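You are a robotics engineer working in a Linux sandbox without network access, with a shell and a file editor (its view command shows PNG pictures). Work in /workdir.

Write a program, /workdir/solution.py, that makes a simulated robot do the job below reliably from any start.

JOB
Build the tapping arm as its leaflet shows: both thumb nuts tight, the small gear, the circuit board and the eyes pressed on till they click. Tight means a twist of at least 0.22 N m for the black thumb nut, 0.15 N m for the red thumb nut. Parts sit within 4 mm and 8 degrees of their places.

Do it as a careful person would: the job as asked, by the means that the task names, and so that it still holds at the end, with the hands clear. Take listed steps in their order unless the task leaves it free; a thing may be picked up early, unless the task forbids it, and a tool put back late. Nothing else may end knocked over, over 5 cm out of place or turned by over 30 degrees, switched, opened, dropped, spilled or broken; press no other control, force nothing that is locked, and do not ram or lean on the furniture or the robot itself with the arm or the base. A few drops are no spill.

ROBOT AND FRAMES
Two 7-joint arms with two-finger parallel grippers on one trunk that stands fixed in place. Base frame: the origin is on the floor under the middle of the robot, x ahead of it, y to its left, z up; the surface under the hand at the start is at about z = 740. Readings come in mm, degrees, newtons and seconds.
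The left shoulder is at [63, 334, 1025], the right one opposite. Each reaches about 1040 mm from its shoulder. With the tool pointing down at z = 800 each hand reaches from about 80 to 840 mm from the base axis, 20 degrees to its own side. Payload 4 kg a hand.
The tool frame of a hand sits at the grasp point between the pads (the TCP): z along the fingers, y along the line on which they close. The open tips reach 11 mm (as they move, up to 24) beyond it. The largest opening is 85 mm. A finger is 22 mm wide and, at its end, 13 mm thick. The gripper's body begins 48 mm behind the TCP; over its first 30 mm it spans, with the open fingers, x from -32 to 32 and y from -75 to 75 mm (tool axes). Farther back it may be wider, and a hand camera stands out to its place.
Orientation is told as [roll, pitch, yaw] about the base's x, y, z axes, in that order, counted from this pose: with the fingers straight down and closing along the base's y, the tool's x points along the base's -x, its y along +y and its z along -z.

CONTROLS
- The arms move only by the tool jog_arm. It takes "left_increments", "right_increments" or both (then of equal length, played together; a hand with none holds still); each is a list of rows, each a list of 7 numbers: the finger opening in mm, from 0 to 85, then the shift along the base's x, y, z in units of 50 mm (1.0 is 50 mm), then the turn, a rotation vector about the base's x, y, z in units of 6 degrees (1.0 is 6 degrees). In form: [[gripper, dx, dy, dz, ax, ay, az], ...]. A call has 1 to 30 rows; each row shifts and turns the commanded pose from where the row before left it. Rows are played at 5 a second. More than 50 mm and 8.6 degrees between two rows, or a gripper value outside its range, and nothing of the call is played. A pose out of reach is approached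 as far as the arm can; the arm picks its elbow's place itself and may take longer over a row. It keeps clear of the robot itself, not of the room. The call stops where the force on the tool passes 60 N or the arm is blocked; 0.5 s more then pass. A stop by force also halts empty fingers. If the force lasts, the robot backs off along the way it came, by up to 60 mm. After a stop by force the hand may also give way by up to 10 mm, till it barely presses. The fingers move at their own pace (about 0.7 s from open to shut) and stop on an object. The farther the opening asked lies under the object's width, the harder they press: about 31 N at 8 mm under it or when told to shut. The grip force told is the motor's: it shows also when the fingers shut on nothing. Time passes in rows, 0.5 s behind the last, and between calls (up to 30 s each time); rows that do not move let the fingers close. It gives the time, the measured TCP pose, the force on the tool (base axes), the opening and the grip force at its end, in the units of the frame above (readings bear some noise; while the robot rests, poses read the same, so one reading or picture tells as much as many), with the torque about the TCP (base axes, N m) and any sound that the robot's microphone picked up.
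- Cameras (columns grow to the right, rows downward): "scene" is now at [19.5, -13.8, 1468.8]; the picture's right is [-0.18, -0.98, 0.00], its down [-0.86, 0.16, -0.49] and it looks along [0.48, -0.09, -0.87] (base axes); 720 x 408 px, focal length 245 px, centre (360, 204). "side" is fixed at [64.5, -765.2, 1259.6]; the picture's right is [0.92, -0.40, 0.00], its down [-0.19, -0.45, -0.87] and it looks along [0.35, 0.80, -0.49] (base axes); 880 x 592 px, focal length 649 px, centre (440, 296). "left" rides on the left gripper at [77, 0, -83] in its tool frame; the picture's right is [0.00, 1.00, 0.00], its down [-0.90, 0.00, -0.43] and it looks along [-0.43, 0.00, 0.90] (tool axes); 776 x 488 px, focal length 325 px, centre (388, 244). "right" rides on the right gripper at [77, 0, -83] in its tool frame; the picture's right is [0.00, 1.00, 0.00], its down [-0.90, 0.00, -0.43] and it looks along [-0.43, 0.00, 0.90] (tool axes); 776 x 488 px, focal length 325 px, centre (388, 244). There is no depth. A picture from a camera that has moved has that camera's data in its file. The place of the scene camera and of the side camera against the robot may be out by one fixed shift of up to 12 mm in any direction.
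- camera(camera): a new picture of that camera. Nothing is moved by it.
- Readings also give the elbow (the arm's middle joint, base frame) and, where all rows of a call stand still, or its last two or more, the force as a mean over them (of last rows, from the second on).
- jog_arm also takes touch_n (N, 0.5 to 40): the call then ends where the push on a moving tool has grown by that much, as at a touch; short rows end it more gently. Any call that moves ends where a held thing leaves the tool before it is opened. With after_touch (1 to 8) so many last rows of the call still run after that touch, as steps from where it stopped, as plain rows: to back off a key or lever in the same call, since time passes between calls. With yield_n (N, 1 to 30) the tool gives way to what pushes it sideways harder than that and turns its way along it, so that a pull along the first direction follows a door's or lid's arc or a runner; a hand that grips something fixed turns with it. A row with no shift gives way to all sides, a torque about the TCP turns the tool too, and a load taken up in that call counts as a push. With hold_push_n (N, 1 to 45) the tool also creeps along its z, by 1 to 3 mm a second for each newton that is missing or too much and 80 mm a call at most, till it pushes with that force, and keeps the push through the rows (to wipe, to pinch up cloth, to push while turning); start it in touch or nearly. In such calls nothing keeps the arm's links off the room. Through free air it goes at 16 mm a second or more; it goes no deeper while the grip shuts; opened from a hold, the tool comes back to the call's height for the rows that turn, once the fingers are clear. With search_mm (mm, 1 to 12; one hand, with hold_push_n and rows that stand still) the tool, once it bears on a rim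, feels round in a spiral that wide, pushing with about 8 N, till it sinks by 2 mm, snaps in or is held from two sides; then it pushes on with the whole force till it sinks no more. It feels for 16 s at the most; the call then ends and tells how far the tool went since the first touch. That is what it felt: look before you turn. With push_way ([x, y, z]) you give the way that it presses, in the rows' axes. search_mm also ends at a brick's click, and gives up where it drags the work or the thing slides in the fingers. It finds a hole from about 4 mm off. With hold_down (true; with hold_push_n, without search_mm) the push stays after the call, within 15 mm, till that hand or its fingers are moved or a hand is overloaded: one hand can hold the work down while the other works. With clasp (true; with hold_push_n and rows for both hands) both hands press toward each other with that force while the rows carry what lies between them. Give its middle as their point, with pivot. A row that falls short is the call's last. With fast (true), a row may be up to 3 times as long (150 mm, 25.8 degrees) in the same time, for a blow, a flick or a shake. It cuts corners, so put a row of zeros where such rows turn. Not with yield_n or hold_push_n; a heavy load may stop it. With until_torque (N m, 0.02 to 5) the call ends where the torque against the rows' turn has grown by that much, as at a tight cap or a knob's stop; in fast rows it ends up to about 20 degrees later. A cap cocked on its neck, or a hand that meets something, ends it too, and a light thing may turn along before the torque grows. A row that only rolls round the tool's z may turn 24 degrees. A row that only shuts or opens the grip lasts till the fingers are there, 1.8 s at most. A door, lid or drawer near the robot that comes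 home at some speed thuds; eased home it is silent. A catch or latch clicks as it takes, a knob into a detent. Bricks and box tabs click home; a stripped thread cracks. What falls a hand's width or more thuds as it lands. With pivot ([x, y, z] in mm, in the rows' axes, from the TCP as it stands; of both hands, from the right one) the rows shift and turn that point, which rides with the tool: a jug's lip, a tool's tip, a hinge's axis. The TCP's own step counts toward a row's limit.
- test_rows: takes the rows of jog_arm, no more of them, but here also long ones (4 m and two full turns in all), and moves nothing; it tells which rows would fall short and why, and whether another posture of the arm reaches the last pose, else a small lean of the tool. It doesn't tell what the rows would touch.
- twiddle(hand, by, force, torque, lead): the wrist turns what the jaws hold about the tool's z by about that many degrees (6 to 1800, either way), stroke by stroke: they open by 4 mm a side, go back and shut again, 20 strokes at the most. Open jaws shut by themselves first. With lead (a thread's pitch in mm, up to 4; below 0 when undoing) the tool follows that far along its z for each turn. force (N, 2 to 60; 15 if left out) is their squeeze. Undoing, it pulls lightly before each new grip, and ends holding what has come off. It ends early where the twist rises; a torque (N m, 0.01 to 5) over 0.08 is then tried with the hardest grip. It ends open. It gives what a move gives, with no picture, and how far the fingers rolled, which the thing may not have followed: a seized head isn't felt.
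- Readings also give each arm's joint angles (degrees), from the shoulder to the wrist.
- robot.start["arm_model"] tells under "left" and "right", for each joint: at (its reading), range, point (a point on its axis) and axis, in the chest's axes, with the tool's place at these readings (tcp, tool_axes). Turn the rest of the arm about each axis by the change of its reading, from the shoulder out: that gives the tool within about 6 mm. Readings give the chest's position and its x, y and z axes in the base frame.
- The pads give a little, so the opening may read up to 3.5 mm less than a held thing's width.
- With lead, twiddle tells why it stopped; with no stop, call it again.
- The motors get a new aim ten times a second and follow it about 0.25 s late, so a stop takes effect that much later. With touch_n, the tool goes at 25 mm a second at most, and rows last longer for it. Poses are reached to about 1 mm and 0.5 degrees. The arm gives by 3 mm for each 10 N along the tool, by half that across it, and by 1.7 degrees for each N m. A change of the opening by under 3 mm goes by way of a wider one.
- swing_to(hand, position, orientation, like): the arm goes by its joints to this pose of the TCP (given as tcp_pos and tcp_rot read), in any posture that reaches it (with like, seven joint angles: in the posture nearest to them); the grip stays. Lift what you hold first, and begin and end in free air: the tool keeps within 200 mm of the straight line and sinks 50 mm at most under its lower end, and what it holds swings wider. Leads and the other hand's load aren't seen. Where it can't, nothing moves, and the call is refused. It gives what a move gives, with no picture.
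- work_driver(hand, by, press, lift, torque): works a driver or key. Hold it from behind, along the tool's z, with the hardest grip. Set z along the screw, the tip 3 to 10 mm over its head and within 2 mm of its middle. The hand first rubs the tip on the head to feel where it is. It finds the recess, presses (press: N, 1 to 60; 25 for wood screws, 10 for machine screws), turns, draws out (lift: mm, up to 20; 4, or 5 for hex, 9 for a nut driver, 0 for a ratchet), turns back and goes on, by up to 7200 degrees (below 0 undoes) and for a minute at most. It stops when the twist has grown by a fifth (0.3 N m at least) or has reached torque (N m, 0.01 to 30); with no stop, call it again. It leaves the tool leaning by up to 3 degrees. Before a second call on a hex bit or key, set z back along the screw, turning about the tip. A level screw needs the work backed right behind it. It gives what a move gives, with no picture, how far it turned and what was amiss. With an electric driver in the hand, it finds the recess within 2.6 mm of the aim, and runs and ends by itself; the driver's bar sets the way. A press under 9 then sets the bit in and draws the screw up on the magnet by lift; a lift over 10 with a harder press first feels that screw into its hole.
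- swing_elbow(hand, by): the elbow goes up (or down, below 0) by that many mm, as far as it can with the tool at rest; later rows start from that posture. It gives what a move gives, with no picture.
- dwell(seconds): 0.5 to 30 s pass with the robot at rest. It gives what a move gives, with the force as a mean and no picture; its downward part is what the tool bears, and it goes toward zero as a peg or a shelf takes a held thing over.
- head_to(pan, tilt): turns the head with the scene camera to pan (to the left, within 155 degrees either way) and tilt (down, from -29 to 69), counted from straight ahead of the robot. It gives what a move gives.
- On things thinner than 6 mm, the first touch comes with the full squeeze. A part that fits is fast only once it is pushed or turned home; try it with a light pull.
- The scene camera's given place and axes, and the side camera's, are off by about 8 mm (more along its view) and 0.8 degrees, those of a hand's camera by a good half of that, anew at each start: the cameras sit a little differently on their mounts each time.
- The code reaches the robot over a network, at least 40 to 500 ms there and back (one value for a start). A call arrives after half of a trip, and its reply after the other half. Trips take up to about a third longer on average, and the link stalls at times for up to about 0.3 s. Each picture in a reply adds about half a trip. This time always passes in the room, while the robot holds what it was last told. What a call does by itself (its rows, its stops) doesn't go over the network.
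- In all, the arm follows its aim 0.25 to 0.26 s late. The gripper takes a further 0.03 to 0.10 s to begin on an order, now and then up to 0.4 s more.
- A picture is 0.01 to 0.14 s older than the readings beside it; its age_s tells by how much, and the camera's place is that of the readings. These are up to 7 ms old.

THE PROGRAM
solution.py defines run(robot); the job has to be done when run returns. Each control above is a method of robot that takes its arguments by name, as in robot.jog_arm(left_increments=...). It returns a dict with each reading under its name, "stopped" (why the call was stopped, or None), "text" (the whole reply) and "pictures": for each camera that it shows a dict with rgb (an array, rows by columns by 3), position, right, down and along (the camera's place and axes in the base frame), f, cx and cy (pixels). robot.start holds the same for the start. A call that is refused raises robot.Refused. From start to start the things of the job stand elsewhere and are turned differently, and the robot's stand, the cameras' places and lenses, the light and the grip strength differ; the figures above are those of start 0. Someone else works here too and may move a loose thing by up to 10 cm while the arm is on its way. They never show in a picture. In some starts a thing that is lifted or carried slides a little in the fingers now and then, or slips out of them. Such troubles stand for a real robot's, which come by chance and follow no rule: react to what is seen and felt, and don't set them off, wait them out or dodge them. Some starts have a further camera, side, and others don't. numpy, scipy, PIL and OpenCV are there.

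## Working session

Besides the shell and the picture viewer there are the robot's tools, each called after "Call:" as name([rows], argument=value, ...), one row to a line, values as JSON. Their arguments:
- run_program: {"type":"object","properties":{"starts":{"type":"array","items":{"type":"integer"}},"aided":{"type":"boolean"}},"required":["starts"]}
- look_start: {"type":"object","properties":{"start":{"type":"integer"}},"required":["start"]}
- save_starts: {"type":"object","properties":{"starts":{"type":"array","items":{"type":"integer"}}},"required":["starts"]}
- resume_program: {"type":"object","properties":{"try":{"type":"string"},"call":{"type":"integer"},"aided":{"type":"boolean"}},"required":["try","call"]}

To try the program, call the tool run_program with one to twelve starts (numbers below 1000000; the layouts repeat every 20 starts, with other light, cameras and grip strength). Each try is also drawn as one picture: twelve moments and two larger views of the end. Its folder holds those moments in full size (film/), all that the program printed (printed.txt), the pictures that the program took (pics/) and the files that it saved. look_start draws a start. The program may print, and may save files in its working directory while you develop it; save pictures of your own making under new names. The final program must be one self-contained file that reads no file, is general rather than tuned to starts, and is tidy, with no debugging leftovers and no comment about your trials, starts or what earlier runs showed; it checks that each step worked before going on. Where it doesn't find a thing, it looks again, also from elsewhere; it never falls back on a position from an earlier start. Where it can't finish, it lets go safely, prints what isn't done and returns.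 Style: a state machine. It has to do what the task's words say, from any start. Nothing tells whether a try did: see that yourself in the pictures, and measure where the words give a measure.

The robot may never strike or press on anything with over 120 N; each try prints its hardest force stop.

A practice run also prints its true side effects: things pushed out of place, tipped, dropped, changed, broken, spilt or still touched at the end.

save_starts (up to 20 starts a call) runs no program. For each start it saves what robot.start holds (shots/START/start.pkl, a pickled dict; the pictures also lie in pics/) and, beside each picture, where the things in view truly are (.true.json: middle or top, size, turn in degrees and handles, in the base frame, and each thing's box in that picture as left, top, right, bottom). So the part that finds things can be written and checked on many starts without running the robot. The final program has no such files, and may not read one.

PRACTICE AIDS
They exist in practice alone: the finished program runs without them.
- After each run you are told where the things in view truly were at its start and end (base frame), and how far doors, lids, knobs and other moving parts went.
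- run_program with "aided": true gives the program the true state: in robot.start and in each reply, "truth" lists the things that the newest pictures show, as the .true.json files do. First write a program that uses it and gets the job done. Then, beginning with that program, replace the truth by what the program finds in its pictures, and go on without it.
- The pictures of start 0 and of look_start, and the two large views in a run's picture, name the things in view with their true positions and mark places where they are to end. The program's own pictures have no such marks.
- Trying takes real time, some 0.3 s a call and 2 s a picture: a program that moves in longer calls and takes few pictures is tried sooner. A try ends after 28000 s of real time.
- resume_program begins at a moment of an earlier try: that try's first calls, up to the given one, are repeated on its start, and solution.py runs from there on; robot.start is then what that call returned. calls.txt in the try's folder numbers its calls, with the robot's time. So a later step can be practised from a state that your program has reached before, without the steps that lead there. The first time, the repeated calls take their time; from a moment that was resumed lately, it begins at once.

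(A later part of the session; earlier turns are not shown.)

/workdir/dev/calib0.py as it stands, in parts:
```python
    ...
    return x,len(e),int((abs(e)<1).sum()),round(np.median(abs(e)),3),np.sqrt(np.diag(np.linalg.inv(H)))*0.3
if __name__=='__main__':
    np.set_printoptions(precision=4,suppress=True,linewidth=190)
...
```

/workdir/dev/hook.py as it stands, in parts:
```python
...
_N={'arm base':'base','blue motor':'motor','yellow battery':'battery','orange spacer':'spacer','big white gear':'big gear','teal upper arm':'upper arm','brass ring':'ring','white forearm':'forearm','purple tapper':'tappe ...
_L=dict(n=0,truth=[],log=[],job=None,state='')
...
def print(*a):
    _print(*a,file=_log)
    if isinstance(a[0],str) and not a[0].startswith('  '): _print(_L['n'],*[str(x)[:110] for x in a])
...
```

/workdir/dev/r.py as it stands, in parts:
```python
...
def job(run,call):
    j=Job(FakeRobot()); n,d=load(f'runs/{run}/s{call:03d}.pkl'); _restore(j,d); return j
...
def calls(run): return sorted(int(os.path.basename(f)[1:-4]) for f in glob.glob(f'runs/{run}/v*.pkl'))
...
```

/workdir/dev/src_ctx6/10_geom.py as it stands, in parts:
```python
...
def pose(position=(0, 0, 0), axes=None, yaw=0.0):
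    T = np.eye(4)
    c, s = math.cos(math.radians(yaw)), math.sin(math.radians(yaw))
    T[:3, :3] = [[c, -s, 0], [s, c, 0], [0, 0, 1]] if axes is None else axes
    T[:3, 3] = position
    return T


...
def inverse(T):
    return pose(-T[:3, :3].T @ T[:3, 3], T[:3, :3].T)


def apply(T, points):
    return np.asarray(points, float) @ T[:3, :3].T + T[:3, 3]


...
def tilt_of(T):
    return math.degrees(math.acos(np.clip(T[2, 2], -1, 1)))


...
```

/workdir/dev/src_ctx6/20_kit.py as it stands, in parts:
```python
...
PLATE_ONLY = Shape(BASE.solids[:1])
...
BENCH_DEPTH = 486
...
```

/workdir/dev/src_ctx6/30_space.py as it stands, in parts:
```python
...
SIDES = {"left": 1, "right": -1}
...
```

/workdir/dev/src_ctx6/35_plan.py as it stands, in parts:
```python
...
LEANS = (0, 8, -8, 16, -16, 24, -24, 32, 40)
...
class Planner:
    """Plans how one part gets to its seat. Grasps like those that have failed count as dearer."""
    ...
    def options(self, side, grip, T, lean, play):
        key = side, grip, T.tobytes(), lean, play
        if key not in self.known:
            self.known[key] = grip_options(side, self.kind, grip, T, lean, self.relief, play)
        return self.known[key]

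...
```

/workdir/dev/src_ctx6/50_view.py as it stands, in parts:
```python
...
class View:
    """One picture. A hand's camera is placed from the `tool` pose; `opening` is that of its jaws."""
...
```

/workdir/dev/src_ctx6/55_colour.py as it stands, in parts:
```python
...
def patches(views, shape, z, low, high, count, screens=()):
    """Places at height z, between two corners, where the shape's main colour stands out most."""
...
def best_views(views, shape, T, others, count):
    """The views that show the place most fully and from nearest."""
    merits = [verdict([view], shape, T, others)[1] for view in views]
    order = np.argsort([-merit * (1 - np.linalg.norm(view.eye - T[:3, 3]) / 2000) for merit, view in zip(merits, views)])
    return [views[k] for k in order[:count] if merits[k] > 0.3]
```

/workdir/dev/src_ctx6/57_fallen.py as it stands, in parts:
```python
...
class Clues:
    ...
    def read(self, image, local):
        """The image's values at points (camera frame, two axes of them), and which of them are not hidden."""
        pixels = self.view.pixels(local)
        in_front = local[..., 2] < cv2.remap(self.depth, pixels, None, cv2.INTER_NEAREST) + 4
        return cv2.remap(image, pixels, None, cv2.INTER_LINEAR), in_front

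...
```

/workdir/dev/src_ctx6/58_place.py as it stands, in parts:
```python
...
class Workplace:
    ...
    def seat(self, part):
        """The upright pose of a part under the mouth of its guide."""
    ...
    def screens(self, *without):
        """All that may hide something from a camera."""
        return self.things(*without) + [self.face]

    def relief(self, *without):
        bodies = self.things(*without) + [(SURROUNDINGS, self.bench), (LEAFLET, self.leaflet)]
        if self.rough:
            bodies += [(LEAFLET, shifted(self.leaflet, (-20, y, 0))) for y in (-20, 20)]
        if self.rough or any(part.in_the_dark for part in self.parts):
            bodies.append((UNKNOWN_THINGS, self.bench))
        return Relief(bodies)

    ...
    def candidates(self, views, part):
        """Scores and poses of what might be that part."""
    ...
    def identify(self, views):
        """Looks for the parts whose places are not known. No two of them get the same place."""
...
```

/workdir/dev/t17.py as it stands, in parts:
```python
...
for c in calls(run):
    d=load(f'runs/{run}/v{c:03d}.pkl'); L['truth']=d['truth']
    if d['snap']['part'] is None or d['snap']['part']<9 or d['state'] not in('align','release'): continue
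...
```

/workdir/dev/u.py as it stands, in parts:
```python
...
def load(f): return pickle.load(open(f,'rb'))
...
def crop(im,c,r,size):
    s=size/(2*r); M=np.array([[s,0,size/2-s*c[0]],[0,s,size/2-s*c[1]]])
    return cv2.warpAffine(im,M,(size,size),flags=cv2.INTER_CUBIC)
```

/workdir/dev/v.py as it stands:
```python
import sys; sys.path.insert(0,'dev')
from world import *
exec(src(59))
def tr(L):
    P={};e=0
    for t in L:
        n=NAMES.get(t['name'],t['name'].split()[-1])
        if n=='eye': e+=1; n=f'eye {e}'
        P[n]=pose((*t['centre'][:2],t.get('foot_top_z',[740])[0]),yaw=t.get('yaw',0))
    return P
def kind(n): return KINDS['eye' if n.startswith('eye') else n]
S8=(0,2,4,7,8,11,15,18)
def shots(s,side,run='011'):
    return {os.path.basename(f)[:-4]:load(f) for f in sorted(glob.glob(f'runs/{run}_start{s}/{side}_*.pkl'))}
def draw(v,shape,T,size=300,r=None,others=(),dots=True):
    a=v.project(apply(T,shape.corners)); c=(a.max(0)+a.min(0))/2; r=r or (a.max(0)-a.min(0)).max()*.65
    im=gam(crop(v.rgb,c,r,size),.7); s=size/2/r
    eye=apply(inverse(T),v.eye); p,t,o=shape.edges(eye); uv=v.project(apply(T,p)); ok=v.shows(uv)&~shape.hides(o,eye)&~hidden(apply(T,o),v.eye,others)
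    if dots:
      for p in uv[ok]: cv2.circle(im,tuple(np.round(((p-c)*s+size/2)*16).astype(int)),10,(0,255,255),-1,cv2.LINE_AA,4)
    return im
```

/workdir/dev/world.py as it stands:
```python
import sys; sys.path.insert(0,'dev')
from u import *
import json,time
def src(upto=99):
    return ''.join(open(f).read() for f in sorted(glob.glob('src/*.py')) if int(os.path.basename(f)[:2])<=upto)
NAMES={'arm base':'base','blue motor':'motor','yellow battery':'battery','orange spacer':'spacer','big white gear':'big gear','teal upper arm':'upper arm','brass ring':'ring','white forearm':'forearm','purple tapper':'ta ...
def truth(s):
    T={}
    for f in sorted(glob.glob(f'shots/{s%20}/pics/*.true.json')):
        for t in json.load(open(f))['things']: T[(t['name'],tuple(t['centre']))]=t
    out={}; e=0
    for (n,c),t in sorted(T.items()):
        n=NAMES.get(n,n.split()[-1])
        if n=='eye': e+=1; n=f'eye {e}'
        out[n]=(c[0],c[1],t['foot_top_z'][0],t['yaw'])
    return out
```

Call:
run_program(starts=[10,16,17,20,25,26,32,34], aided=true)

```text
start 10: the program ran to its end; ended at 1682 s after 573 calls; force stops 0; side effects: none; picture: runs/020_start10/film.png
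truly, at the start (base frame, mm): arm base middle [425.0, -41.0, 786.0], turned -90.0 degrees; blue motor middle [526.0, 148.0, 759.0], turned 96.0 degrees; yellow battery middle [362.0, 209.0, 749.0], turned -89.0 degrees; orange spacer middle [322.0, -48.0, 754.0], turned -83.0 degrees; big white gear middle [447.0, 169.0, 745.0], turned 28.0 degrees; teal upper arm middle [544.0, -280.0, 759.0], turned -92.0 degrees; brass ring middle [487.0, 239.0, 744.0], turned 137.0 degrees; white forearm middle [469.0, -255.0, 750.0], turned 89.0 degrees; purple tapper middle [455.0, -390.0, 790.0], turned -90.0 degrees; small red gear middle [617.0, 270.0, 746.0], turned -135.0 degrees; green circuit board middle [544.0, -26.0, 746.0], turned -178.0 degrees; black thumb nut middle [551.0, -147.0, 747.0], turned -65.0 degrees; red thumb nut middle [352.0, -249.0, 746.0], turned -105.0 degrees; googly eye middle [640.0, -414.0, 747.0], turned -159.0 degrees; googly eye middle [411.0, -266.0, 747.0], turned 171.0 degrees; lid middle [550.0, 520.0, 908.0], turned -95.0 degrees
truly, at the end (base frame, mm): arm base middle [422.0, -44.0, 786.0], turned -90.0 degrees; blue motor middle [405.0, 21.0, 777.0], turned 89.0 degrees; yellow battery middle [382.0, -56.0, 767.0], turned -89.0 degrees; orange spacer middle [443.0, 22.0, 772.0], turned -82.0 degrees; big white gear middle [443.0, 21.0, 792.0], turned 32.0 degrees; teal upper arm middle [442.0, -33.0, 816.0], turned -90.0 degrees; brass ring middle [443.0, 21.0, 815.0], turned 136.0 degrees; white forearm middle [412.0, -110.0, 821.0], turned -144.0 degrees; purple tapper middle [382.0, -132.0, 804.0], turned -85.0 degrees; small red gear middle [405.0, 21.0, 793.0], turned -113.0 degrees; green circuit board middle [470.0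, -124.0, 764.0], turned -90.0 degrees; black thumb nut middle [442.0, 21.0, 827.0], turned -79.0 degrees; red thumb nut middle [442.0, -88.0, 831.0], turned -116.0 degrees; googly eye middle [416.0, -129.0, 832.0], turned 148.0 degrees; googly eye middle [411.0, -266.0, 747.0], turned 171.0 degrees; magnifying glass middle [420.0, 820.0, 829.0], turned -86.0 degrees
314 verify: the tapper is not at its seat
371 rescue: no hand can take the eye
402 rescue: no hand can take the eye
517 rescue: no hand can take the eye
544 rescue: no hand can take the eye
566 inspect: it found no way there; nothing moved
566 choose: the eye does not go on
573 Not done: eye

start 16: the program ran to its end; ended at 1137 s after 391 calls; force stops 0; side effects: none; picture: runs/020_start16/film.png
truly, at the start (base frame, mm): arm base middle [433.0, 54.0, 786.0], turned 103.0 degrees; blue motor middle [331.0, 302.0, 759.0], turned -45.0 degrees; yellow battery middle [463.0, 349.0, 749.0], turned -44.0 degrees; orange spacer middle [405.0, 240.0, 754.0], turned 131.0 degrees; big white gear middle [467.0, 274.0, 745.0], turned -167.0 degrees; teal upper arm middle [586.0, -291.0, 759.0], turned -156.0 degrees; brass ring middle [359.0, 245.0, 744.0], turned -70.0 degrees; white forearm middle [509.0, -149.0, 750.0], turned 135.0 degrees; purple tapper middle [455.0, -290.0, 790.0], turned -90.0 degrees; small red gear middle [558.0, 82.0, 746.0], turned -100.0 degrees; green circuit board middle [570.0, 299.0, 746.0], turned 139.0 degrees; black thumb nut middle [376.0, -310.0, 747.0], turned -128.0 degrees; red thumb nut middle [396.0, -204.0, 746.0], turned -8.0 degrees; googly eye middle [368.0, -161.0, 747.0], turned 29.0 degrees; googly eye middle [462.0, -231.0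, 747.0], turned -107.0 degrees; lid middle [550.0, 620.0, 908.0], turned -95.0 degrees
truly, at the end (base frame, mm): arm base middle [431.0, 54.0, 786.0], turned 103.0 degrees; blue motor middle [462.0, -5.0, 777.0], turned -77.0 degrees; yellow battery middle [467.0, 75.0, 767.0], turned -77.0 degrees; orange spacer middle [426.0, -13.0, 772.0], turned 130.0 degrees; big white gear middle [425.0, -13.0, 792.0], turned -168.0 degrees; teal upper arm middle [414.0, 40.0, 816.0], turned 102.0 degrees; brass ring middle [426.0, -13.0, 815.0], turned -86.0 degrees; white forearm middle [427.0, 121.0, 821.0], turned 47.0 degrees; purple tapper middle [453.0, 149.0, 804.0], turned -83.0 degrees; small red gear middle [462.0, -5.0, 793.0], turned -103.0 degrees; green circuit board middle [367.0, 122.0, 764.0], turned 103.0 degrees; black thumb nut middle [426.0, -13.0, 827.0], turned -141.0 degrees; red thumb nut middle [402.0, 94.0, 831.0], turned -14.0 degrees; googly eye middle [445.0, 116.0, 832.0], turned 30.0 degrees; googly eye middle [420.0, 139.0, 832.0], turned -28.0 degrees; lid middle [550.0, 620.0, 908.0], turned -95.0 degrees
391 The tapping arm is built.

start 17: the program ran to its end; ended at 1145 s after 394 calls; force stops 0; side effects: none; picture: runs/020_start17/film.png
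truly, at the start (base frame, mm): arm base middle [412.0, -36.0, 786.0], turned -91.0 degrees; blue motor middle [438.0, 328.0, 759.0], turned 7.0 degrees; yellow battery middle [368.0, 147.0, 749.0], turned -106.0 degrees; orange spacer middle [271.0, -81.0, 754.0], turned 179.0 degrees; big white gear middle [459.0, 146.0, 745.0], turned -53.0 degrees; teal upper arm middle [538.0, -325.0, 759.0], turned -33.0 degrees; brass ring middle [488.0, 255.0, 744.0], turned 95.0 degrees; white forearm middle [361.0, -253.0, 750.0], turned -86.0 degrees; purple tapper middle [405.0, -340.0, 790.0], turned -90.0 degrees; small red gear middle [433.0, 272.0, 746.0], turned 169.0 degrees; green circuit board middle [580.0, 269.0, 746.0], turned 106.0 degrees; black thumb nut middle [291.0, -213.0, 747.0], turned -125.0 degrees; red thumb nut middle [433.0, -201.0, 746.0], turned 167.0 degrees; googly eye middle [371.0, -420.0, 747.0], turned 25.0 degrees; googly eye middle [480.0, -427.0, 747.0], turned 147.0 degrees; leaflet middle [623.0, 3.0, 873.0], turned -91.0 degrees
truly, at the end (base frame, mm): arm base middle [412.0, -35.0, 786.0], turned -91.0 degrees; blue motor middle [395.0, 30.0, 777.0], turned 89.0 degrees; yellow battery middle [372.0, -46.0, 767.0], turned -90.0 degrees; orange spacer middle [432.0, 30.0, 772.0], turned 180.0 degrees; big white gear middle [433.0, 30.0, 792.0], turned -11.0 degrees; teal upper arm middle [431.0, -25.0, 816.0], turned -91.0 degrees; brass ring middle [432.0, 30.0, 815.0], turned 94.0 degrees; white forearm middle [400.0, -102.0, 821.0], turned -143.0 degrees; purple tapper middle [371.0, -124.0, 804.0], turned -84.0 degrees; small red gear middle [395.0, 30.0, 793.0], turned 173.0 degrees; green circuit board middle [458.0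, -116.0, 764.0], turned 90.0 degrees; black thumb nut middle [432.0, 30.0, 827.0], turned -138.0 degrees; red thumb nut middle [430.0, -80.0, 831.0], turned 153.0 degrees; googly eye middle [404.0, -120.0, 832.0], turned 18.0 degrees; googly eye middle [384.0, -93.0, 832.0], turned 123.0 degrees; lid middle [500.0, 570.0, 908.0], turned -95.0 degrees
394 The tapping arm is built.

start 20: the program ran to its end; ended at 1231 s after 393 calls; force stops 0; side effects: none; picture: runs/020_start20/film.png
truly, at the start (base frame, mm): arm base middle [318.0, 42.0, 786.0], turned -90.0 degrees; blue motor middle [435.0, 98.0, 759.0], turned 27.0 degrees; yellow battery middle [400.0, 212.0, 749.0], turned -44.0 degrees; orange spacer middle [343.0, 233.0, 754.0], turned -46.0 degrees; big white gear middle [277.0, 256.0, 745.0], turned -91.0 degrees; teal upper arm middle [596.0, -256.0, 759.0], turned -3.0 degrees; brass ring middle [432.0, 274.0, 744.0], turned -157.0 degrees; white forearm middle [368.0, -178.0, 750.0], turned -69.0 degrees; purple tapper middle [355.0, -290.0, 790.0], turned -90.0 degrees; small red gear middle [363.0, 343.0, 746.0], turned 51.0 degrees; green circuit board middle [487.0, 336.0, 746.0], turned -126.0 degrees; black thumb nut middle [273.0, -295.0, 747.0], turned 57.0 degrees; red thumb nut middle [294.0, -383.0, 746.0], turned 86.0 degrees; googly eye middle [447.0, -149.0, 747.0], turned 105.0 degrees; googly eye middle [271.0, -118.0, 747.0], turned -23.0 degrees; lid middle [450.0, 620.0, 908.0], turned -95.0 degrees
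truly, at the end (base frame, mm): arm base middle [318.0, 41.0, 786.0], turned -90.0 degrees; blue motor middle [301.0, 106.0, 777.0], turned 90.0 degrees; yellow battery middle [279.0, 29.0, 767.0], turned -90.0 degrees; orange spacer middle [339.0, 107.0, 772.0], turned -47.0 degrees; big white gear middle [338.0, 107.0, 792.0], turned -89.0 degrees; teal upper arm middle [338.0, 51.0, 816.0], turned -90.0 degrees; brass ring middle [339.0, 106.0, 815.0], turned -158.0 degrees; white forearm middle [308.0, -26.0, 821.0], turned -143.0 degrees; purple tapper middle [279.0, -48.0, 804.0], turned -84.0 degrees; small red gear middle [301.0, 106.0, 793.0], turned 54.0 degrees; green circuit board middle [366.0, -38.0, 764.0], turned -90.0 degrees; black thumb nut middle [338.0, 106.0, 827.0], turned 41.0 degrees; red thumb nut middle [338.0, -4.0, 831.0], turned 125.0 degrees; googly eye middle [312.0, -44.0, 832.0], turned 96.0 degrees; googly eye middle [292.0, -17.0, 832.0], turned -46.0 degrees; lid middle [450.0, 620.0, 908.0], turned -95.0 degrees
393 The tapping arm is built.

start 25: the program ran to its end; ended at 1100 s after 427 calls; force stops 0; side effects: none; picture: runs/020_start25/film.png
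truly, at the start (base frame, mm): arm base middle [355.0, 40.0, 786.0], turned -90.0 degrees; blue motor middle [354.0, 293.0, 759.0], turned 103.0 degrees; yellow battery middle [237.0, 56.0, 749.0], turned -92.0 degrees; orange spacer middle [463.0, 64.0, 754.0], turned 126.0 degrees; big white gear middle [497.0, 377.0, 745.0], turned -99.0 degrees; teal upper arm middle [440.0, -328.0, 759.0], turned -69.0 degrees; brass ring middle [414.0, 224.0, 744.0], turned -26.0 degrees; white forearm middle [320.0, -201.0, 750.0], turned -5.0 degrees; purple tapper middle [355.0, -290.0, 790.0], turned -90.0 degrees; small red gear middle [267.0, 254.0, 746.0], turned -11.0 degrees; green circuit board middle [340.0, 217.0, 746.0], turned 14.0 degrees; black thumb nut middle [230.0, -23.0, 747.0], turned -56.0 degrees; red thumb nut middle [303.0, -349.0, 746.0], turned 116.0 degrees; googly eye middle [591.0, -264.0, 747.0], turned 34.0 degrees; googly eye middle [402.0, -147.0, 747.0], turned -32.0 degrees; leaflet middle [592.0, 40.0, 873.0], turned -90.0 degrees
truly, at the end (base frame, mm): arm base middle [355.0, 40.0, 786.0], turned -90.0 degrees; blue motor middle [338.0, 106.0, 777.0], turned 90.0 degrees; yellow battery middle [314.0, 28.0, 767.0], turned -90.0 degrees; orange spacer middle [374.0, 106.0, 772.0], turned 126.0 degrees; big white gear middle [374.0, 105.0, 792.0], turned -172.0 degrees; teal upper arm middle [374.0, 50.0, 816.0], turned -91.0 degrees; brass ring middle [375.0, 105.0, 815.0], turned -32.0 degrees; white forearm middle [344.0, -26.0, 821.0], turned -144.0 degrees; purple tapper middle [314.0, -48.0, 804.0], turned -86.0 degrees; small red gear middle [338.0, 106.0, 793.0], turned -6.0 degrees; green circuit board middle [402.0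, -40.0, 764.0], turned -90.0 degrees; black thumb nut middle [375.0, 105.0, 827.0], turned -78.0 degrees; red thumb nut middle [374.0, -5.0, 831.0], turned 109.0 degrees; googly eye middle [347.0, -45.0, 832.0], turned 42.0 degrees; googly eye middle [328.0, -17.0, 832.0], turned -27.0 degrees; lid middle [450.0, 620.0, 908.0], turned -95.0 degrees
140 take: the jaws did not close on the board
146 approach: a part is not where it was
427 The tapping arm is built.

start 26: the program ran to its end; ended at 1082 s after 385 calls; force stops 0; side effects: none; picture: runs/020_start26/film.png
truly, at the start (base frame, mm): arm base middle [440.0, 9.0, 786.0], turned -81.0 degrees; blue motor middle [662.0, 283.0, 759.0], turned -72.0 degrees; yellow battery middle [450.0, 300.0, 749.0], turned 152.0 degrees; orange spacer middle [307.0, 230.0, 754.0], turned 169.0 degrees; big white gear middle [307.0, 159.0, 745.0], turned 102.0 degrees; teal upper arm middle [512.0, -351.0, 759.0], turned 18.0 degrees; brass ring middle [464.0, 193.0, 744.0], turned -131.0 degrees; white forearm middle [456.0, -209.0, 750.0], turned -79.0 degrees; purple tapper middle [405.0, -340.0, 790.0], turned -90.0 degrees; small red gear middle [377.0, 212.0, 746.0], turned -100.0 degrees; green circuit board middle [376.0, 294.0, 746.0], turned 75.0 degrees; black thumb nut middle [377.0, -229.0, 747.0], turned 32.0 degrees; red thumb nut middle [386.0, -445.0, 746.0], turned -149.0 degrees; googly eye middle [304.0, -155.0, 747.0], turned 49.0 degrees; googly eye middle [314.0, -327.0, 747.0], turned -98.0 degrees; leaflet middle [642.0, -10.0, 873.0], turned -90.0 degrees
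truly, at the end (base frame, mm): arm base middle [440.0, 9.0, 786.0], turned -82.0 degrees; blue motor middle [414.0, 70.0, 777.0], turned -82.0 degrees; yellow battery middle [403.0, -9.0, 767.0], turned 98.0 degrees; orange spacer middle [450.0, 76.0, 772.0], turned 177.0 degrees; big white gear middle [450.0, 76.0, 792.0], turned 102.0 degrees; teal upper arm middle [458.0, 21.0, 816.0], turned -82.0 degrees; brass ring middle [450.0, 76.0, 815.0], turned -136.0 degrees; white forearm middle [440.0, -59.0, 821.0], turned -135.0 degrees; purple tapper middle [414.0, -86.0, 804.0], turned -94.0 degrees; small red gear middle [414.0, 70.0, 793.0], turned -98.0 degrees; green circuit board middle [498.0, -63.0, 764.0], turned -81.0 degrees; black thumb nut middle [450.0, 76.0, 827.0], turned -104.0 degrees; red thumb nut middle [466.0, -33.0, 831.0], turned -154.0 degrees; googly eye middle [447.0, -77.0, 832.0], turned 50.0 degrees; googly eye middle [422.0, -53.0, 832.0], turned -159.0 degrees; lid middle [500.0, 570.0, 908.0], turned -95.0 degrees
82 approach: a part is not where it was
385 The tapping arm is built.

start 32: the program ran to its end; ended at 1444 s after 454 calls; force stops 0; side effects: none; picture: runs/020_start32/film.png
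truly, at the start (base frame, mm): arm base middle [485.0, -66.0, 786.0], turned -77.0 degrees; blue motor middle [504.0, 247.0, 759.0], turned 29.0 degrees; yellow battery middle [341.0, 176.0, 749.0], turned 59.0 degrees; orange spacer middle [352.0, 277.0, 754.0], turned 162.0 degrees; big white gear middle [535.0, 148.0, 745.0], turned -60.0 degrees; teal upper arm middle [623.0, -391.0, 759.0], turned 14.0 degrees; brass ring middle [398.0, 253.0, 744.0], turned -177.0 degrees; white forearm middle [447.0, -266.0, 750.0], turned -91.0 degrees; purple tapper middle [455.0, -390.0, 790.0], turned -90.0 degrees; small red gear middle [339.0, 14.0, 746.0], turned 8.0 degrees; green circuit board middle [422.0, 174.0, 746.0], turned -104.0 degrees; black thumb nut middle [401.0, -417.0, 747.0], turned -93.0 degrees; red thumb nut middle [542.0, -485.0, 746.0], turned -55.0 degrees; googly eye middle [360.0, -266.0, 747.0], turned -7.0 degrees; googly eye middle [352.0, -45.0, 747.0], turned -60.0 degrees; leaflet middle [692.0, -60.0, 873.0], turned -90.0 degrees
truly, at the end (base frame, mm): arm base middle [485.0, -66.0, 786.0], turned -77.0 degrees; blue motor middle [453.0, -7.0, 777.0], turned 103.0 degrees; yellow battery middle [449.0, -86.0, 767.0], turned 103.0 degrees; orange spacer middle [490.0, 2.0, 772.0], turned 142.0 degrees; big white gear middle [490.0, 2.0, 792.0], turned -56.0 degrees; teal upper arm middle [502.0, -52.0, 816.0], turned -77.0 degrees; brass ring middle [490.0, 2.0, 815.0], turned -158.0 degrees; white forearm middle [491.0, -133.0, 821.0], turned -130.0 degrees; purple tapper middle [467.0, -162.0, 804.0], turned -89.0 degrees; small red gear middle [453.0, -7.0, 793.0], turned -17.0 degrees; green circuit board middle [549.0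, -133.0, 764.0], turned -77.0 degrees; black thumb nut middle [490.0, 2.0, 827.0], turned -113.0 degrees; red thumb nut middle [514.0, -105.0, 831.0], turned -74.0 degrees; googly eye middle [360.0, -266.0, 747.0], turned -7.0 degrees; googly eye middle [498.0, -150.0, 832.0], turned -55.0 degrees; lid middle [550.0, 520.0, 908.0], turned -95.0 degrees
371 rescue: no hand can take the eye
409 rescue: no hand can take the eye
424 rescue: no hand can take the eye
437 rescue: no hand can take the eye
451 rescue: no hand can take the eye
454 Not done: eye

start 34: the program ran to its end; ended at 1087 s after 401 calls; force stops 0; side effects: none; picture: runs/020_start34/film.png
truly, at the start (base frame, mm): arm base middle [455.0, 40.0, 786.0], turned -90.0 degrees; blue motor middle [549.0, 202.0, 759.0], turned -89.0 degrees; yellow battery middle [385.0, 322.0, 749.0], turned -15.0 degrees; orange spacer middle [716.0, 336.0, 754.0], turned 120.0 degrees; big white gear middle [435.0, 225.0, 745.0], turned 60.0 degrees; teal upper arm middle [636.0, -217.0, 759.0], turned 170.0 degrees; brass ring middle [465.0, 313.0, 744.0], turned 141.0 degrees; white forearm middle [482.0, -202.0, 750.0], turned -90.0 degrees; purple tapper middle [455.0, -290.0, 790.0], turned -90.0 degrees; small red gear middle [650.0, 333.0, 746.0], turned -15.0 degrees; green circuit board middle [331.0, 210.0, 746.0], turned 126.0 degrees; black thumb nut middle [393.0, -226.0, 747.0], turned -80.0 degrees; red thumb nut middle [421.0, -130.0, 746.0], turned -42.0 degrees; googly eye middle [380.0, -359.0, 747.0], turned 55.0 degrees; googly eye middle [364.0, -167.0, 747.0], turned -111.0 degrees; lid middle [550.0, 620.0, 908.0], turned -95.0 degrees
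truly, at the end (base frame, mm): arm base middle [454.0, 40.0, 786.0], turned -90.0 degrees; blue motor middle [437.0, 105.0, 777.0], turned -90.0 degrees; yellow battery middle [414.0, 27.0, 767.0], turned -90.0 degrees; orange spacer middle [475.0, 105.0, 772.0], turned -8.0 degrees; big white gear middle [474.0, 105.0, 792.0], turned 97.0 degrees; teal upper arm middle [474.0, 49.0, 816.0], turned -90.0 degrees; brass ring middle [474.0, 104.0, 815.0], turned 143.0 degrees; white forearm middle [444.0, -27.0, 821.0], turned -144.0 degrees; purple tapper middle [414.0, -49.0, 804.0], turned -95.0 degrees; small red gear middle [437.0, 105.0, 793.0], turned 38.0 degrees; green circuit board middle [502.0, -40.0, 764.0], turned 90.0 degrees; black thumb nut middle [474.0, 105.0, 827.0], turned -81.0 degrees; red thumb nut middle [474.0, -6.0, 831.0], turned -57.0 degrees; googly eye middle [428.0, -18.0, 832.0], turned 61.0 degrees; googly eye middle [448.0, -45.0, 832.0], turned -103.0 degrees; lid middle [550.0, 620.0, 908.0], turned -95.0 degrees
401 The tapping arm is built.
```

```bash
cd /workdir; grep -n "" runs/020_start10/log.txt | sed -n '/tapper/,$p' | cut -c1-200 | tail -70; echo; tail -40 runs/020_start32/log.txt | cut -c1-200
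```

```text
118:    > 343 jog_arm TOUCH 
119:342 lower gap 5.6 F[-0.7 -0.7  0.5]  
120:343 verify red nut:[-0.8 -0.3 -0.4] t2/0 red=0.59 bas=0.59 upp=0.68 
121:    > 345 twiddle {'fingers rolled': 720.0, 'strokes': 5}  
122:    > 346 twiddle {'fingers rolled': 720.0, 'strokes': 5}  
123:    > 347 twiddle {'fingers rolled': 720.0, 'strokes': 5}  
124:    > 348 twiddle {'fingers rolled': 2.0, 'strokes': 2} the twist at the wrist rose to the torque asked for 
125:344 tighten gap 3.4 F[-0.3  0.5 -0.6]  
126:350 confirm red nut:[-0.9 -0.3 -0. ] base:[0.1 0.6 0.2] y-0.0 bas=0.64 red=0.49 
127:351 choose == eye right 1.2 w17 lean -8  
128:351 approach eye:[ 0.3  0.4 -0.3] eye=0.86 
129:355 take w16.8  
130:362 align eye:[ 0.8  0.3 -0.7] base:[0.8 0.6 0.2] y-0.1 forearm:[-0.2  0.  -1.4] y-0.1 eye=0.67 bas=0.51 for=0.40 
131:    > 368 jog_arm TOUCH snap
132:367 lower gap 0.2 F[-0.1 -0.9  0.4]  
133:370 confirm eye:[-0.2  0.8 -0.5] base:[0.6 0.8 0.2] y-0.0 bas=0.55 eye=0.62 
134:371 rescue   
135:rescue: no hand can take the eye
136:    > 382 swing_to  [11.5, -1.2, 11.7, 92.2, 0.1, 88.7, 110.2] [-26.6, 5.2, 32.5, 91.7, -3.0, 84.0, 139.4]
137:371 inspect eye:[241.1 277.3 -82.2] t47/0 askew m1.26 1.37  [29s]
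138:402 rescue   
139:rescue: no hand can take the eye
140:402 inspect eye:[261.2  -1.2   2.9] t64/0 askew m1.63 0.79 1.37 0.55 0.86 0.79 0.85 0.63 1.23 1.39  [158s]
141:517 rescue   
142:rescue: no hand can take the eye
143:517 inspect eye:[307.1  54.7   3.2] t127/0 askew m1.73 1.94  [32s]
144:544 rescue   
145:rescue: no hand can take the eye
146:Traceback (most recent call last):
147:  File "solution.py", line 2374, in _e
148:    try: return _enter(self,state)
149:                ~~~~~~^^^^^^^^^^^^
150:  File "solution.py", line 1865, in enter
151:    return state()
152:  File "solution.py", line 2005, in inspect
153:    near = self.look_round(middle, 190, far)
154:  File "solution.py", line 1938, in look_round
155:    views += self.look_at(arm, target, distance, eyes=[view.eye for view in [*before, *views]])
156:             ~~~~~~~~~~~~^^^^^^^^^^^^^^^^^^^^^^^^^^^^^^^^^^^^^^^^^^^^^^^^^^^^^^^^^^^^^^^^^^^^^^
157:  File "solution.py", line 1925, in look_at
158:    self.travel(arm, stance, 85 if self.held is None else None)
159:    ~~~~~~~~~~~^^^^^^^^^^^^^^^^^^^^^^^^^^^^^^^^^^^^^^^^^^^^^^^^
160:  File "solution.py", line 1904, in travel
161:    self.check(arm.swing_home())
162:               ~~~~~~~~~~~~~~^^
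163:  File "solution.py", line 967, in swing_home
164:    return self.link.call("swing_to", hand=self.side, position=[x, y, z], orientation=[0, 0, wrap(yaw)],
165:           ~~~~~~~~~~~~~~^^^^^^^^^^^^^^^^^^^^^^^^^^^^^^^^^^^^^^^^^^^^^^^^^^^^^^^^^^^^^^^^^^^^^^^^^^^^^^^
166:                          like=[0, 0, 0, 90, 0, 90, 110])["stopped"]
167:                          ^^^^^^^^^^^^^^^^^^^^^^^^^^^^^^^
168:  File "solution.py", line 2332, in _c
169:    r=_call(self,control,**k)
170:  File "solution.py", line 990, in call
171:    reply = getattr(self.robot, control)(**arguments)
174:           ~~~~~~~~~~~~^^
177:Refused: it found no way there; nothing moved
178:
179:544 inspect eye:[302.4   1.4   2.6] t146/0 askew m1.96  [15s]
180:inspect: it found no way there; nothing moved
181:choose: the eye does not go on
182:566 give_up   
183:    > 570 swing_to  [-25.8, 5.4, 33.7, 91.3, -3.2, 84.1, 139.5] [7.1, -0.8, 7.1, 91.9, 0.3, 88.8, 110.0]
184:566 withdraw   
185:Not done: eye
186:573 report   
187:  END clock 1682.3 calls 573 cpu 350.570634222 MB 343

337 align red nut:[ 0.5  0.2 -0.6] t2/0 base:[0.2 0.8 0.3] y0.2 upper arm:[-0.1 -0.6  0.5] y0.2 red=0.64 bas=0.44 upp=0.55 
    > 340 jog_arm TOUCH 
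    > 341 jog_arm SEARCHED 
    > 342 jog_arm TOUCH 
339 lower gap 5.3 F[ 0.3 -0.1  0.6]  
342 verify red nut:[-0.1 -0.2 -0.7] red=0.69 bas=0.50 upp=0.57 
    > 344 twiddle {'fingers rolled': 720.0, 'strokes': 5}  
    > 345 twiddle {'fingers rolled': 720.0, 'strokes': 6}  
    > 346 twiddle {'fingers rolled': 720.0, 'strokes': 6}  
    > 347 twiddle {'fingers rolled': 12.0, 'strokes': 2} the twist at the wrist rose to the torque asked for 
343 tighten gap 1.4 F[0.7 0.4 0.4]  
349 confirm red nut:[ 0.5 -0.2  0. ] base:[-0.1  0.4  0.3] y0.2 bas=0.52 red=0.41 
350 choose == eye right 1.2 w17 lean 0  
350 approach eye:[-0.5  0.5 -0.3] eye=0.72 
354 take w16.8  
360 align eye:[-0.2  0.2 -0.1] t1/1 base:[-0.3  0.9  0.3] y0.2 forearm:[-1.5  0.7 -2. ] y-2.1 t4/0 eye=0.61 bas=0.41 for=0.52 
    > 366 jog_arm TOUCH 
    > 367 jog_arm SEARCHED snap
    > 368 jog_arm TOUCH 
365 lower gap -0.0 F[-0.1 -0.6 -0.6]  
370 confirm eye:[ 0.7 -0.3 -0.5] base:[-0.1  0.5  0.3] y0.2 bas=0.46 eye=0.60 
371 rescue   
rescue: no hand can take the eye
371 inspect eye:[215.5 -74.2 -82. ] t117/0 askew m1.12 0.84 1.20 1.20  [59s]
409 rescue   
rescue: no hand can take the eye
409 inspect eye:[200.5 -84.2 -82.3] t147/0 askew m1.80 1.52  [28s]
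424 rescue   
rescue: no hand can take the eye
424 inspect eye:[192.6 -83.1 -82.4] t129/0 askew m1.82 1.81  [29s]
437 rescue   
rescue: no hand can take the eye
437 inspect eye:[184.4 -88.3 -82. ] t131/0 askew m1.85 1.85  [29s]
451 rescue   
rescue: no hand can take the eye
451 give_up   
451 withdraw   
Not done: eye
454 report   
  END clock 1444.1 calls 454 cpu 262.370083801 MB 337
```

```bash
cd /workdir && cat dev/r.py; cat dev/ed.py; cat dev/par.sh
```

```text
import sys; sys.path.insert(0,'dev')
from world import *
exec(src(99)); exec(open('dev/hook.py').read().split('_call=Link.call')[0]); exec('def _snap'+open('dev/hook.py').read().split('def _snap')[1].split('_fit=fit_edges')[0])
class FakeRobot:
    start={f'{s}_width':85 for s in SIDES}
    class Refused(Exception): pass
def job(run,call):
    j=Job(FakeRobot()); n,d=load(f'runs/{run}/s{call:03d}.pkl'); _restore(j,d); return j
def view(run,call):
    d=load(f'runs/{run}/v{call:03d}.pkl'); j=Job(FakeRobot()); _restore(j,d['snap']); _L['truth']=d['truth']
    return j,View(j.cameras[d['side']],d['pic'],d['tool'].get(d['side']),d['width'].get(d['side'])),d
def calls(run): return sorted(int(os.path.basename(f)[1:-4]) for f in glob.glob(f'runs/{run}/v*.pkl'))
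exec('def draw'+open('dev/v.py').read().split('def draw')[1])
def tpose(name,near=None):
    c=[t for t in _L['truth'] if _N.get(t['name'])==name and 'centre' in t]
    if not c: return None
    t=min(c,key=lambda t:0 if near is None else np.linalg.norm(near[:3,3]-t['centre'])); sh=BASE if name=='base' else KINDS[name].shape
    return pose(t['centre'],yaw=t.get('yaw',0))@pose(-sh.middle)
def full(v,items,scale=1.0):
    im=cv2.resize(gam(v.rgb,.7),None,fx=scale,fy=scale,interpolation=cv2.INTER_CUBIC)
    for shape,T,others in items:
        p,t=visible_edges(v,shape,T,others)
        if not len(p): continue
        o,w,_=edge_terms(v,p,t,T,1.5)
        for q,k in zip(v.project(apply(T,p)),w): cv2.circle(im,tuple(np.round(((q+.5)*scale-.5)*16).astype(int)),12,(0,255,255) if k>.4 else (255,0,0),-1,cv2.LINE_AA,4)
    return im
err=_err; L=_L; N=_N
def edit(f,*pairs):
    s=open(f).read()
    for a,b in pairs:
        assert s.count(a)==1,(f,s.count(a),a[:70])
        s=s.replace(a,b)
    open(f,'w').write(s)
def between(f,a,b,new):
    s=open(f).read(); assert s.count(a)==1,(f,s.count(a),a); i=s.index(a); j=s.index(b,i+1) if b else len(s)
    open(f,'w').write(s[:i]+new+s[j:])
#!/bin/bash
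# par.sh script a b : two halves in parallel
python $1 $2 > /tmp/h0.txt 2>&1 &
python $1 $3 > /tmp/h1.txt 2>&1; wait; cat /tmp/h0.txt /tmp/h1.txt | sort -n | sed 's/  */ /g'
```

```bash
cd /workdir && cat dev/world.py | head -30; cat > dev/t50.py <<'E'
exec(open('dev/r.py').read())
for run,c in(('020_start10',371),('020_start32',371),('020_start16',None)):
    if c is None:
        c=max(int(os.path.basename(f)[1:-4]) for f in glob.glob(f'runs/{run}/s*.pkl') if load(f)[0]=='approach')
    j=job(run,c); P=j.place
    print(run,c,[(p.name,None if p.pose is None else p.pose[:3,3].round(),p.fitted,p.askew) for p in P.parts[-3:]],load(f'runs/{run}/s{c:03d}.pkl')[0])
    part=P.parts[-1]
    if part.pose is None: 
        cs=sorted(int(os.path.basename(f)[1:-4]) for f in glob.glob(f'runs/{run}/s*.pkl')); c=max(x for x in cs if x<c); j=job(run,c); P=j.place; part=P.parts[-1]; print(c,part.pose[:3,3])
    pl=Planner(part,P.relief(part.pose),P.seat(part))
    print('seat',P.seat(part)[:3,3], apply(inverse(P.base),P.seat(part)[:3,3]))
    for q in P.parts[9:]: print(q.name, apply(inverse(P.base),q.pose[:3,3]),tilt_of(q.pose))
    for side in SIDES:
        for lean in LEANS:
            a=pl.options(side,part.kind.grips[0],part.pose,lean,12)[1]; b=pl.options(side,part.kind.grips[0],pl.seat,lean,8)[1]
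            print(side,lean,np.isfinite(a).sum(),a.min().round(1),np.isfinite(b).sum(),b.min().round(1),end=' | ')
        print()
E
python dev/t50.py
```

```text
import sys; sys.path.insert(0,'dev')
from u import *
import json,time
def src(upto=99):
    return ''.join(open(f).read() for f in sorted(glob.glob('src/*.py')) if int(os.path.basename(f)[:2])<=upto)
NAMES={'arm base':'base','blue motor':'motor','yellow battery':'battery','orange spacer':'spacer','big white gear':'big gear','teal upper arm':'upper arm','brass ring':'ring','white forearm':'forearm','purple tapper':'tapper','small red gear':'small gear','green circuit board':'board','black thumb nut':'black nut','red thumb nut':'red nut','googly eye':'eye'}
def truth(s):
    T={}
    for f in sorted(glob.glob(f'shots/{s%20}/pics/*.true.json')):
        for t in json.load(open(f))['things']: T[(t['name'],tuple(t['centre']))]=t
    out={}; e=0
    for (n,c),t in sorted(T.items()):
        n=NAMES.get(n,n.split()[-1])
        if n=='eye': e+=1; n=f'eye {e}'
        out[n]=(c[0],c[1],t['foot_top_z'][0],t['yaw'])
    return out
020_start10 371 [('red nut', array([442., -88., 825.]), True, False), ('eye', array([ 416., -128.,  825.]), True, False), ('eye', None, False, True)] inspect
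370 [778.9 141.8 740. ]
seat [ 395.4 -100.8  824.8] [ 57.4 -27.3  84.8]
forearm [ 66.7 -10.9  69.6] 1.2648528676069517
tapper [ 90.4 -39.6  18.7] 0.4683086917861182
red nut [44.9 19.1 85. ] 1.2489631698061449e-05
eye [84.9 -7.3 84.8] 0.0
eye [-185.9  355.7   -0. ] 0.0
left 0 0 inf 5 1.2 | left 8 0 inf 5 1.2 | left -8 0 inf 6 1.2 | left 16 0 inf 5 1.2 | left -16 0 inf 6 1.2 | left 24 0 inf 5 1.2 | left -24 0 inf 6 1.2 | left 32 0 inf 5 1.2 | left 40 0 inf 3 1.2 | 
right 0 0 inf 6 1.2 | right 8 0 inf 6 1.2 | right -8 0 inf 6 1.2 | right 16 0 inf 6 1.2 | right -16 0 inf 6 1.2 | right 24 0 inf 6 1.2 | right -24 0 inf 6 1.2 | right 32 0 inf 6 1.2 | right 40 0 inf 3 1.2 | 
020_start32 371 [('red nut', array([ 515., -105.,  825.]), True, False), ('eye', array([ 499., -150.,  825.]), True, False), ('eye', None, False, True)] inspect
370 [ 773.7 -641.4  740. ]
seat [ 471.2 -127.1  824.8] [ 57.3 -27.3  84.8]
forearm [ 66.3 -10.3  69. ] 3.7275661621900458
tapper [ 88.4 -38.3  18.7] 0.9766820284126425
red nut [45.3 19.9 85. ] 1.1643920115677386e-05
eye [85.2 -7.9 84.8] 0.0
eye [627.1 149.8  -0. ] 1.2074182697257333e-06
left 0 0 inf 5 0.6 | left 8 0 inf 5 1.2 | left -8 0 inf 5 1.2 | left 16 0 inf 5 1.2 | left -16 0 inf 5 1.7 | left 24 0 inf 4 1.2 | left -24 0 inf 3 1.6 | left 32 0 inf 3 1.2 | left 40 0 inf 3 1.2 | 
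right 0 0 inf 6 0.6 | right 8 0 inf 6 1.2 | right -8 0 inf 6 1.2 | right 16 0 inf 6 1.2 | right -16 0 inf 6 1.2 | right 24 0 inf 7 1.2 | right -24 0 inf 7 1.2 | right 32 0 inf 6 1.2 | right 40 0 inf 4 1.2 | 
020_start16 370 [('red nut', array([402.,  94., 825.]), True, False), ('eye', array([420., 138., 825.]), True, False), ('eye', array([ 365., -159.,  740.]), False, False)] approach
seat [445.2 114.9 824.8] [ 55.6 -27.5  84.8]
forearm [ 65.  -11.3  70.1] 2.5059193457161366
tapper [ 92.6 -39.9  18.8] 1.9556072161409246
red nut [45.  19.4 85. ] 1.6040950469935144e-05
eye [84.2 -7.9 84.8] 9.313570918021479e-06
eye [-193.8  111.3    0. ] 1.4787793334710982e-06
left 0 21 0.0 11 0.6 | left 8 21 0.0 10 1.2 | left -8 22 0.0 9 1.2 | left 16 21 0.0 9 1.2 | left -16 22 0.0 10 1.2 | left 24 21 0.0 9 1.2 | left -24 20 0.0 10 1.2 | left 32 20 0.0 10 1.5 | left 40 17 0.0 6 1.2 | 
right 0 21 0.0 14 0.6 | right 8 21 0.0 11 1.2 | right -8 22 0.0 11 1.2 | right 16 21 0.0 10 1.2 | right -16 23 0.0 10 1.2 | right 24 16 0.0 10 1.2 | right -24 17 0.0 10 1.2 | right 32 15 0.0 9 1.2 | right 40 14 0.0 6 1.2 | 
```

```bash
cd /workdir && head -20 runs/020_start10/log.txt | cut -c1-220; grep -n "eye" runs/020_start32/log.txt | head -5|cut -c1-200; cat > dev/t51.py <<'E'
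exec(open('dev/r.py').read())
def survey_views(run):
    cs=[c for c in calls(run) if load(f'runs/{run}/v{c:03d}.pkl')['state']=='survey']
    c=min(int(os.path.basename(f)[1:-4]) for f in glob.glob(f'runs/{run}/s*.pkl') if load(f)[0] in('approach','search'))
    j=job(run,c); vs=[]; tr=[]
    for c in cs:
        x=load(f"runs/{run}/v{c:03d}.pkl"); vs.append(View(j.cameras[x['side']],x['pic'],x['tool'][x['side']],x['width'][x['side']])); tr+=x['truth']
    _L['truth']=tr
    return j,vs
if __name__=='__main__':
  ims=[]
  for run in sys.argv[1:]:
    j,vs=survey_views(run); P=j.place
    print(run,'bench',P.bench[:3,3],[ (p.name,p.pose[:2,3].round()) for p in P.parts[-2:]],{tuple(t['centre']) for t in _L['truth'] if 'eye' in t['name']})
    for p in P.parts: p.pose=None
    P.block=None
    part=P.parts[-1]
    for g in patches(vs,part.shape,part.foot,P.bench[:2,3]+[0,-980],P.bench[:2,3]+[BENCH_DEPTH,0],12,[P.face,(PLATE_ONLY,P.base)]): print('  patch',g[:2,3].round())
    for s,T in P.candidates(vs,part):
        print('  ',round(s,2),T[:3,3].round())
        v=best_views(vs,part.shape,T,P.screens(),1)[0]; ims.append(crop(v,T[:3,3]) if 0 else None)
E
python dev/t51.py 020_start10 020_start32; grep -n "def crop" -A8 dev/u.py dev/v.py | head -40; grep -n "def sheet" -A8 dev/u.py
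```

```text
6 overview   
7 survey scene[0. 0. 0.] left[ 2.2 -1.3  0.6] right[0.5 1.  1.8] base:[-0.2  0.2  0.3] y-0.2 missing [] bas=0.54 bat=0.66 mot=0.44 boa=0.73 sma=0.54 spa=0.70 big=0.90 upp=0.72 rin=0.75 bla=0.61 for=0.51 tap=0.39 red=0.70
74 choose == battery left 0.8 w48 lean 0  
74 approach battery:[-1.  -0.1  0.5] y0.2 bat=0.39 
81 take w48.0  
87 align battery:[-0.8  0.6 -0.2] y0.6 t2/0 base:[-0.2  0.1  0.3] y-0.3 bat=0.38 bas=0.40 
    > 90 jog_arm TOUCH 
    > 91 jog_arm SEARCHED 
    > 92 jog_arm TOUCH 
89 lower gap 0.2 F[ 0.   0.  -0.3]  
92 verify battery:[ 0.8 -0.1 -0.2] y0.2 t3/2 bat=0.41 bas=0.40 
95 confirm battery:[-0.2  0.1  0.5] y0.3 base:[-0.6  0.3  0.3] y-0.2 bas=0.45 bat=0.69 
96 choose == motor left 1.4 w40 lean 8  
96 approach motor:[-0.7  0.2  0.5] y-0.2 mot=0.44 
100 take w40.0  
106 align motor:[-1.2  0.6 -0.8] y-0.2 base:[-0.4  0.1  0.3] y-0.2 mot=0.38 bas=0.44 
    > 111 jog_arm TOUCH 
    > 113 jog_arm TOUCH 
110 lower gap -0.4 F[1.1 0.8 0.8]  
113 verify motor:[-0.9 -0.4 -0.9] y0.1 t3/1 mot=0.44 bas=0.28 
2:7 survey scene[0. 0. 0.] left[-3.  -3.9  3.2] right[-0.4 -1.9 10.2] base:[0.1 0.  0.3] y-0.1 missing [] bas=0.53 bat=0.59 mot=0.40 boa=0.68 sma=0.70 spa=0.50 big=0.88 upp=0.87 rin=0.65 bla=0.45 for=
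129:350 choose == eye right 1.2 w17 lean 0  
130:350 approach eye:[-0.5  0.5 -0.3] eye=0.72 
132:360 align eye:[-0.2  0.2 -0.1] t1/1 base:[-0.3  0.9  0.3] y0.2 forearm:[-1.5  0.7 -2. ] y-2.1 t4/0 eye=0.61 bas=0.41 for=0.52 
137:370 confirm eye:[ 0.7 -0.3 -0.5] base:[-0.1  0.5  0.3] y0.2 bas=0.46 eye=0.60 
020_start10 bench [304.8 319.7 740. ] [('eye', array([ 641., -414.])), ('eye', array([779., 142.]))] {(411.0, -266.0, 747.0), (640.0, -414.0, 747.0)}
  patch [778. 144.]
  patch [ 410. -269.]
  patch [ 639. -417.]
  patch [ 772. -640.]
  patch [ 733. -632.]
  patch [ 758. -604.]
  patch [ 696. -572.]
  patch [684. 147.]
  patch [ 755. -646.]
  patch [721. 144.]
  patch [ 449. -252.]
  patch [ 489. -252.]
   0.49 [779. 142. 740.]
   0.47 [ 411. -266.  740.]
   0.52 [ 641. -414.  740.]
   0.45 [ 775. -642.  740.]
   0.22 [ 753. -607.  740.]
   0.38 [ 691. -571.  740.]
020_start32 bench [305.  320.1 740. ] [('eye', array([351., -45.])), ('eye', array([ 774., -641.]))] {(352.0, -45.0, 747.0), (360.0, -266.0, 747.0)}
  patch [350. -45.]
  patch [ 359. -269.]
  patch [ 605. -272.]
  patch [ 424. -277.]
  patch [ 772. -640.]
  patch [515. 252.]
  patch [ 634. -263.]
  patch [ 466. -280.]
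  patch [750. -65.]
  patch [789. -11.]
  patch [ 665. -181.]
  patch [ 721. -105.]
   0.82 [351. -45. 740.]
   0.54 [ 360. -266.  740.]
dev/u.py:22:def crop(im,c,r,size):
dev/u.py-23-    s=size/(2*r); M=np.array([[s,0,size/2-s*c[0]],[0,s,size/2-s*c[1]]])
dev/u.py-24-    return cv2.warpAffine(im,M,(size,size),flags=cv2.INTER_CUBIC)
5:def sheet(ims,cols,out,scale=1):
6-    ims=[cv2.resize(i,None,fx=scale,fy=scale,interpolation=cv2.INTER_CUBIC) if scale!=1 else i for i in ims]
7-    h=max(i.shape[0] for i in ims); w=max(i.shape[1] for i in ims)
8-    rows=(len(ims)+cols-1)//cols
9-    W=np.zeros((h*rows,w*cols,3),np.uint8)
10-    for k,i in enumerate(ims): W[(k//cols)*h:(k//cols)*h+i.shape[0],(k%cols)*w:(k%cols)*w+i.shape[1]]=i
11-    Image.fromarray(W).save(out)
12-import os
13-from scipy.spatial.transform import Rotation as Rot
```

```bash
cd /workdir && cat > dev/t52.py <<'E'
__name__='x'; exec(open('dev/t51.py').read())
runs=sorted(os.path.basename(r) for r in glob.glob('runs/0[12]*') if int(os.path.basename(r)[:3])>=15 and os.path.exists(r+'/log.txt'))
h=int(sys.argv[1][1]) if sys.argv[1][0]=='h' else None
for run in (runs[h::2] if h is not None else sys.argv[1:]):
    try: j,vs=survey_views(run)
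    except Exception as e: print(run,'skip',repr(e)[:50]); continue
    P=j.place; t0=time.time()
    for p in P.parts: p.pose=None; p.fitted=False; p.askew=False; p.refuted=[]; p.lead=None
    P.block=None; rec={}
    _c=Workplace.candidates
    def cand(views,part,_c=_c,P=P):
        out=list(_c(P,views,part)); rec.setdefault(part.name,out); return out
    P.candidates=cand
    P.identify(vs); bad=[]; low=[]
    for p in P.parts:
        tr=[np.array(t['centre'][:2]) for t in _L['truth'] if _N.get(t['name'])==p.name and 'centre' in t]
        ok=lambda T: bool(tr) and min(np.linalg.norm(apply(T,p.shape.middle)[:2]-c) for c in tr)<6
        if p.pose is None or not ok(p.pose): bad.append((p.name,None if p.pose is None else apply(inverse(P.bench),p.pose[:3,3])[:2].round()))
        if p is P.parts[-1]: continue
        t=sorted([s for s,T in rec[p.name] if ok(T)])[::-1][:2 if p.name=='eye' else 1]; f=max([(s,tuple(apply(inverse(P.bench),T[:3,3])[:2].round().astype(int).tolist())) for s,T in rec[p.name] if not ok(T)],default=(0,0))
        if not t or min(t)<0.55 or f[0]>0.4 and p.name not in('red nut','small gear'): low.append(f"{p.name} T{np.round(t,2).tolist()} F{f[0]:.2f}@{f[1]}")
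    print(run,'BAD' if bad else 'ok',bad or '',' ; '.join(low).replace('[0.','[.'),'%.0fs'%(time.time()-t0),flush=True)
E
ls -d runs/0[12]* | wc -l; timeout 560 dev/par.sh dev/t52.py h0 h1
```

```text
54
```

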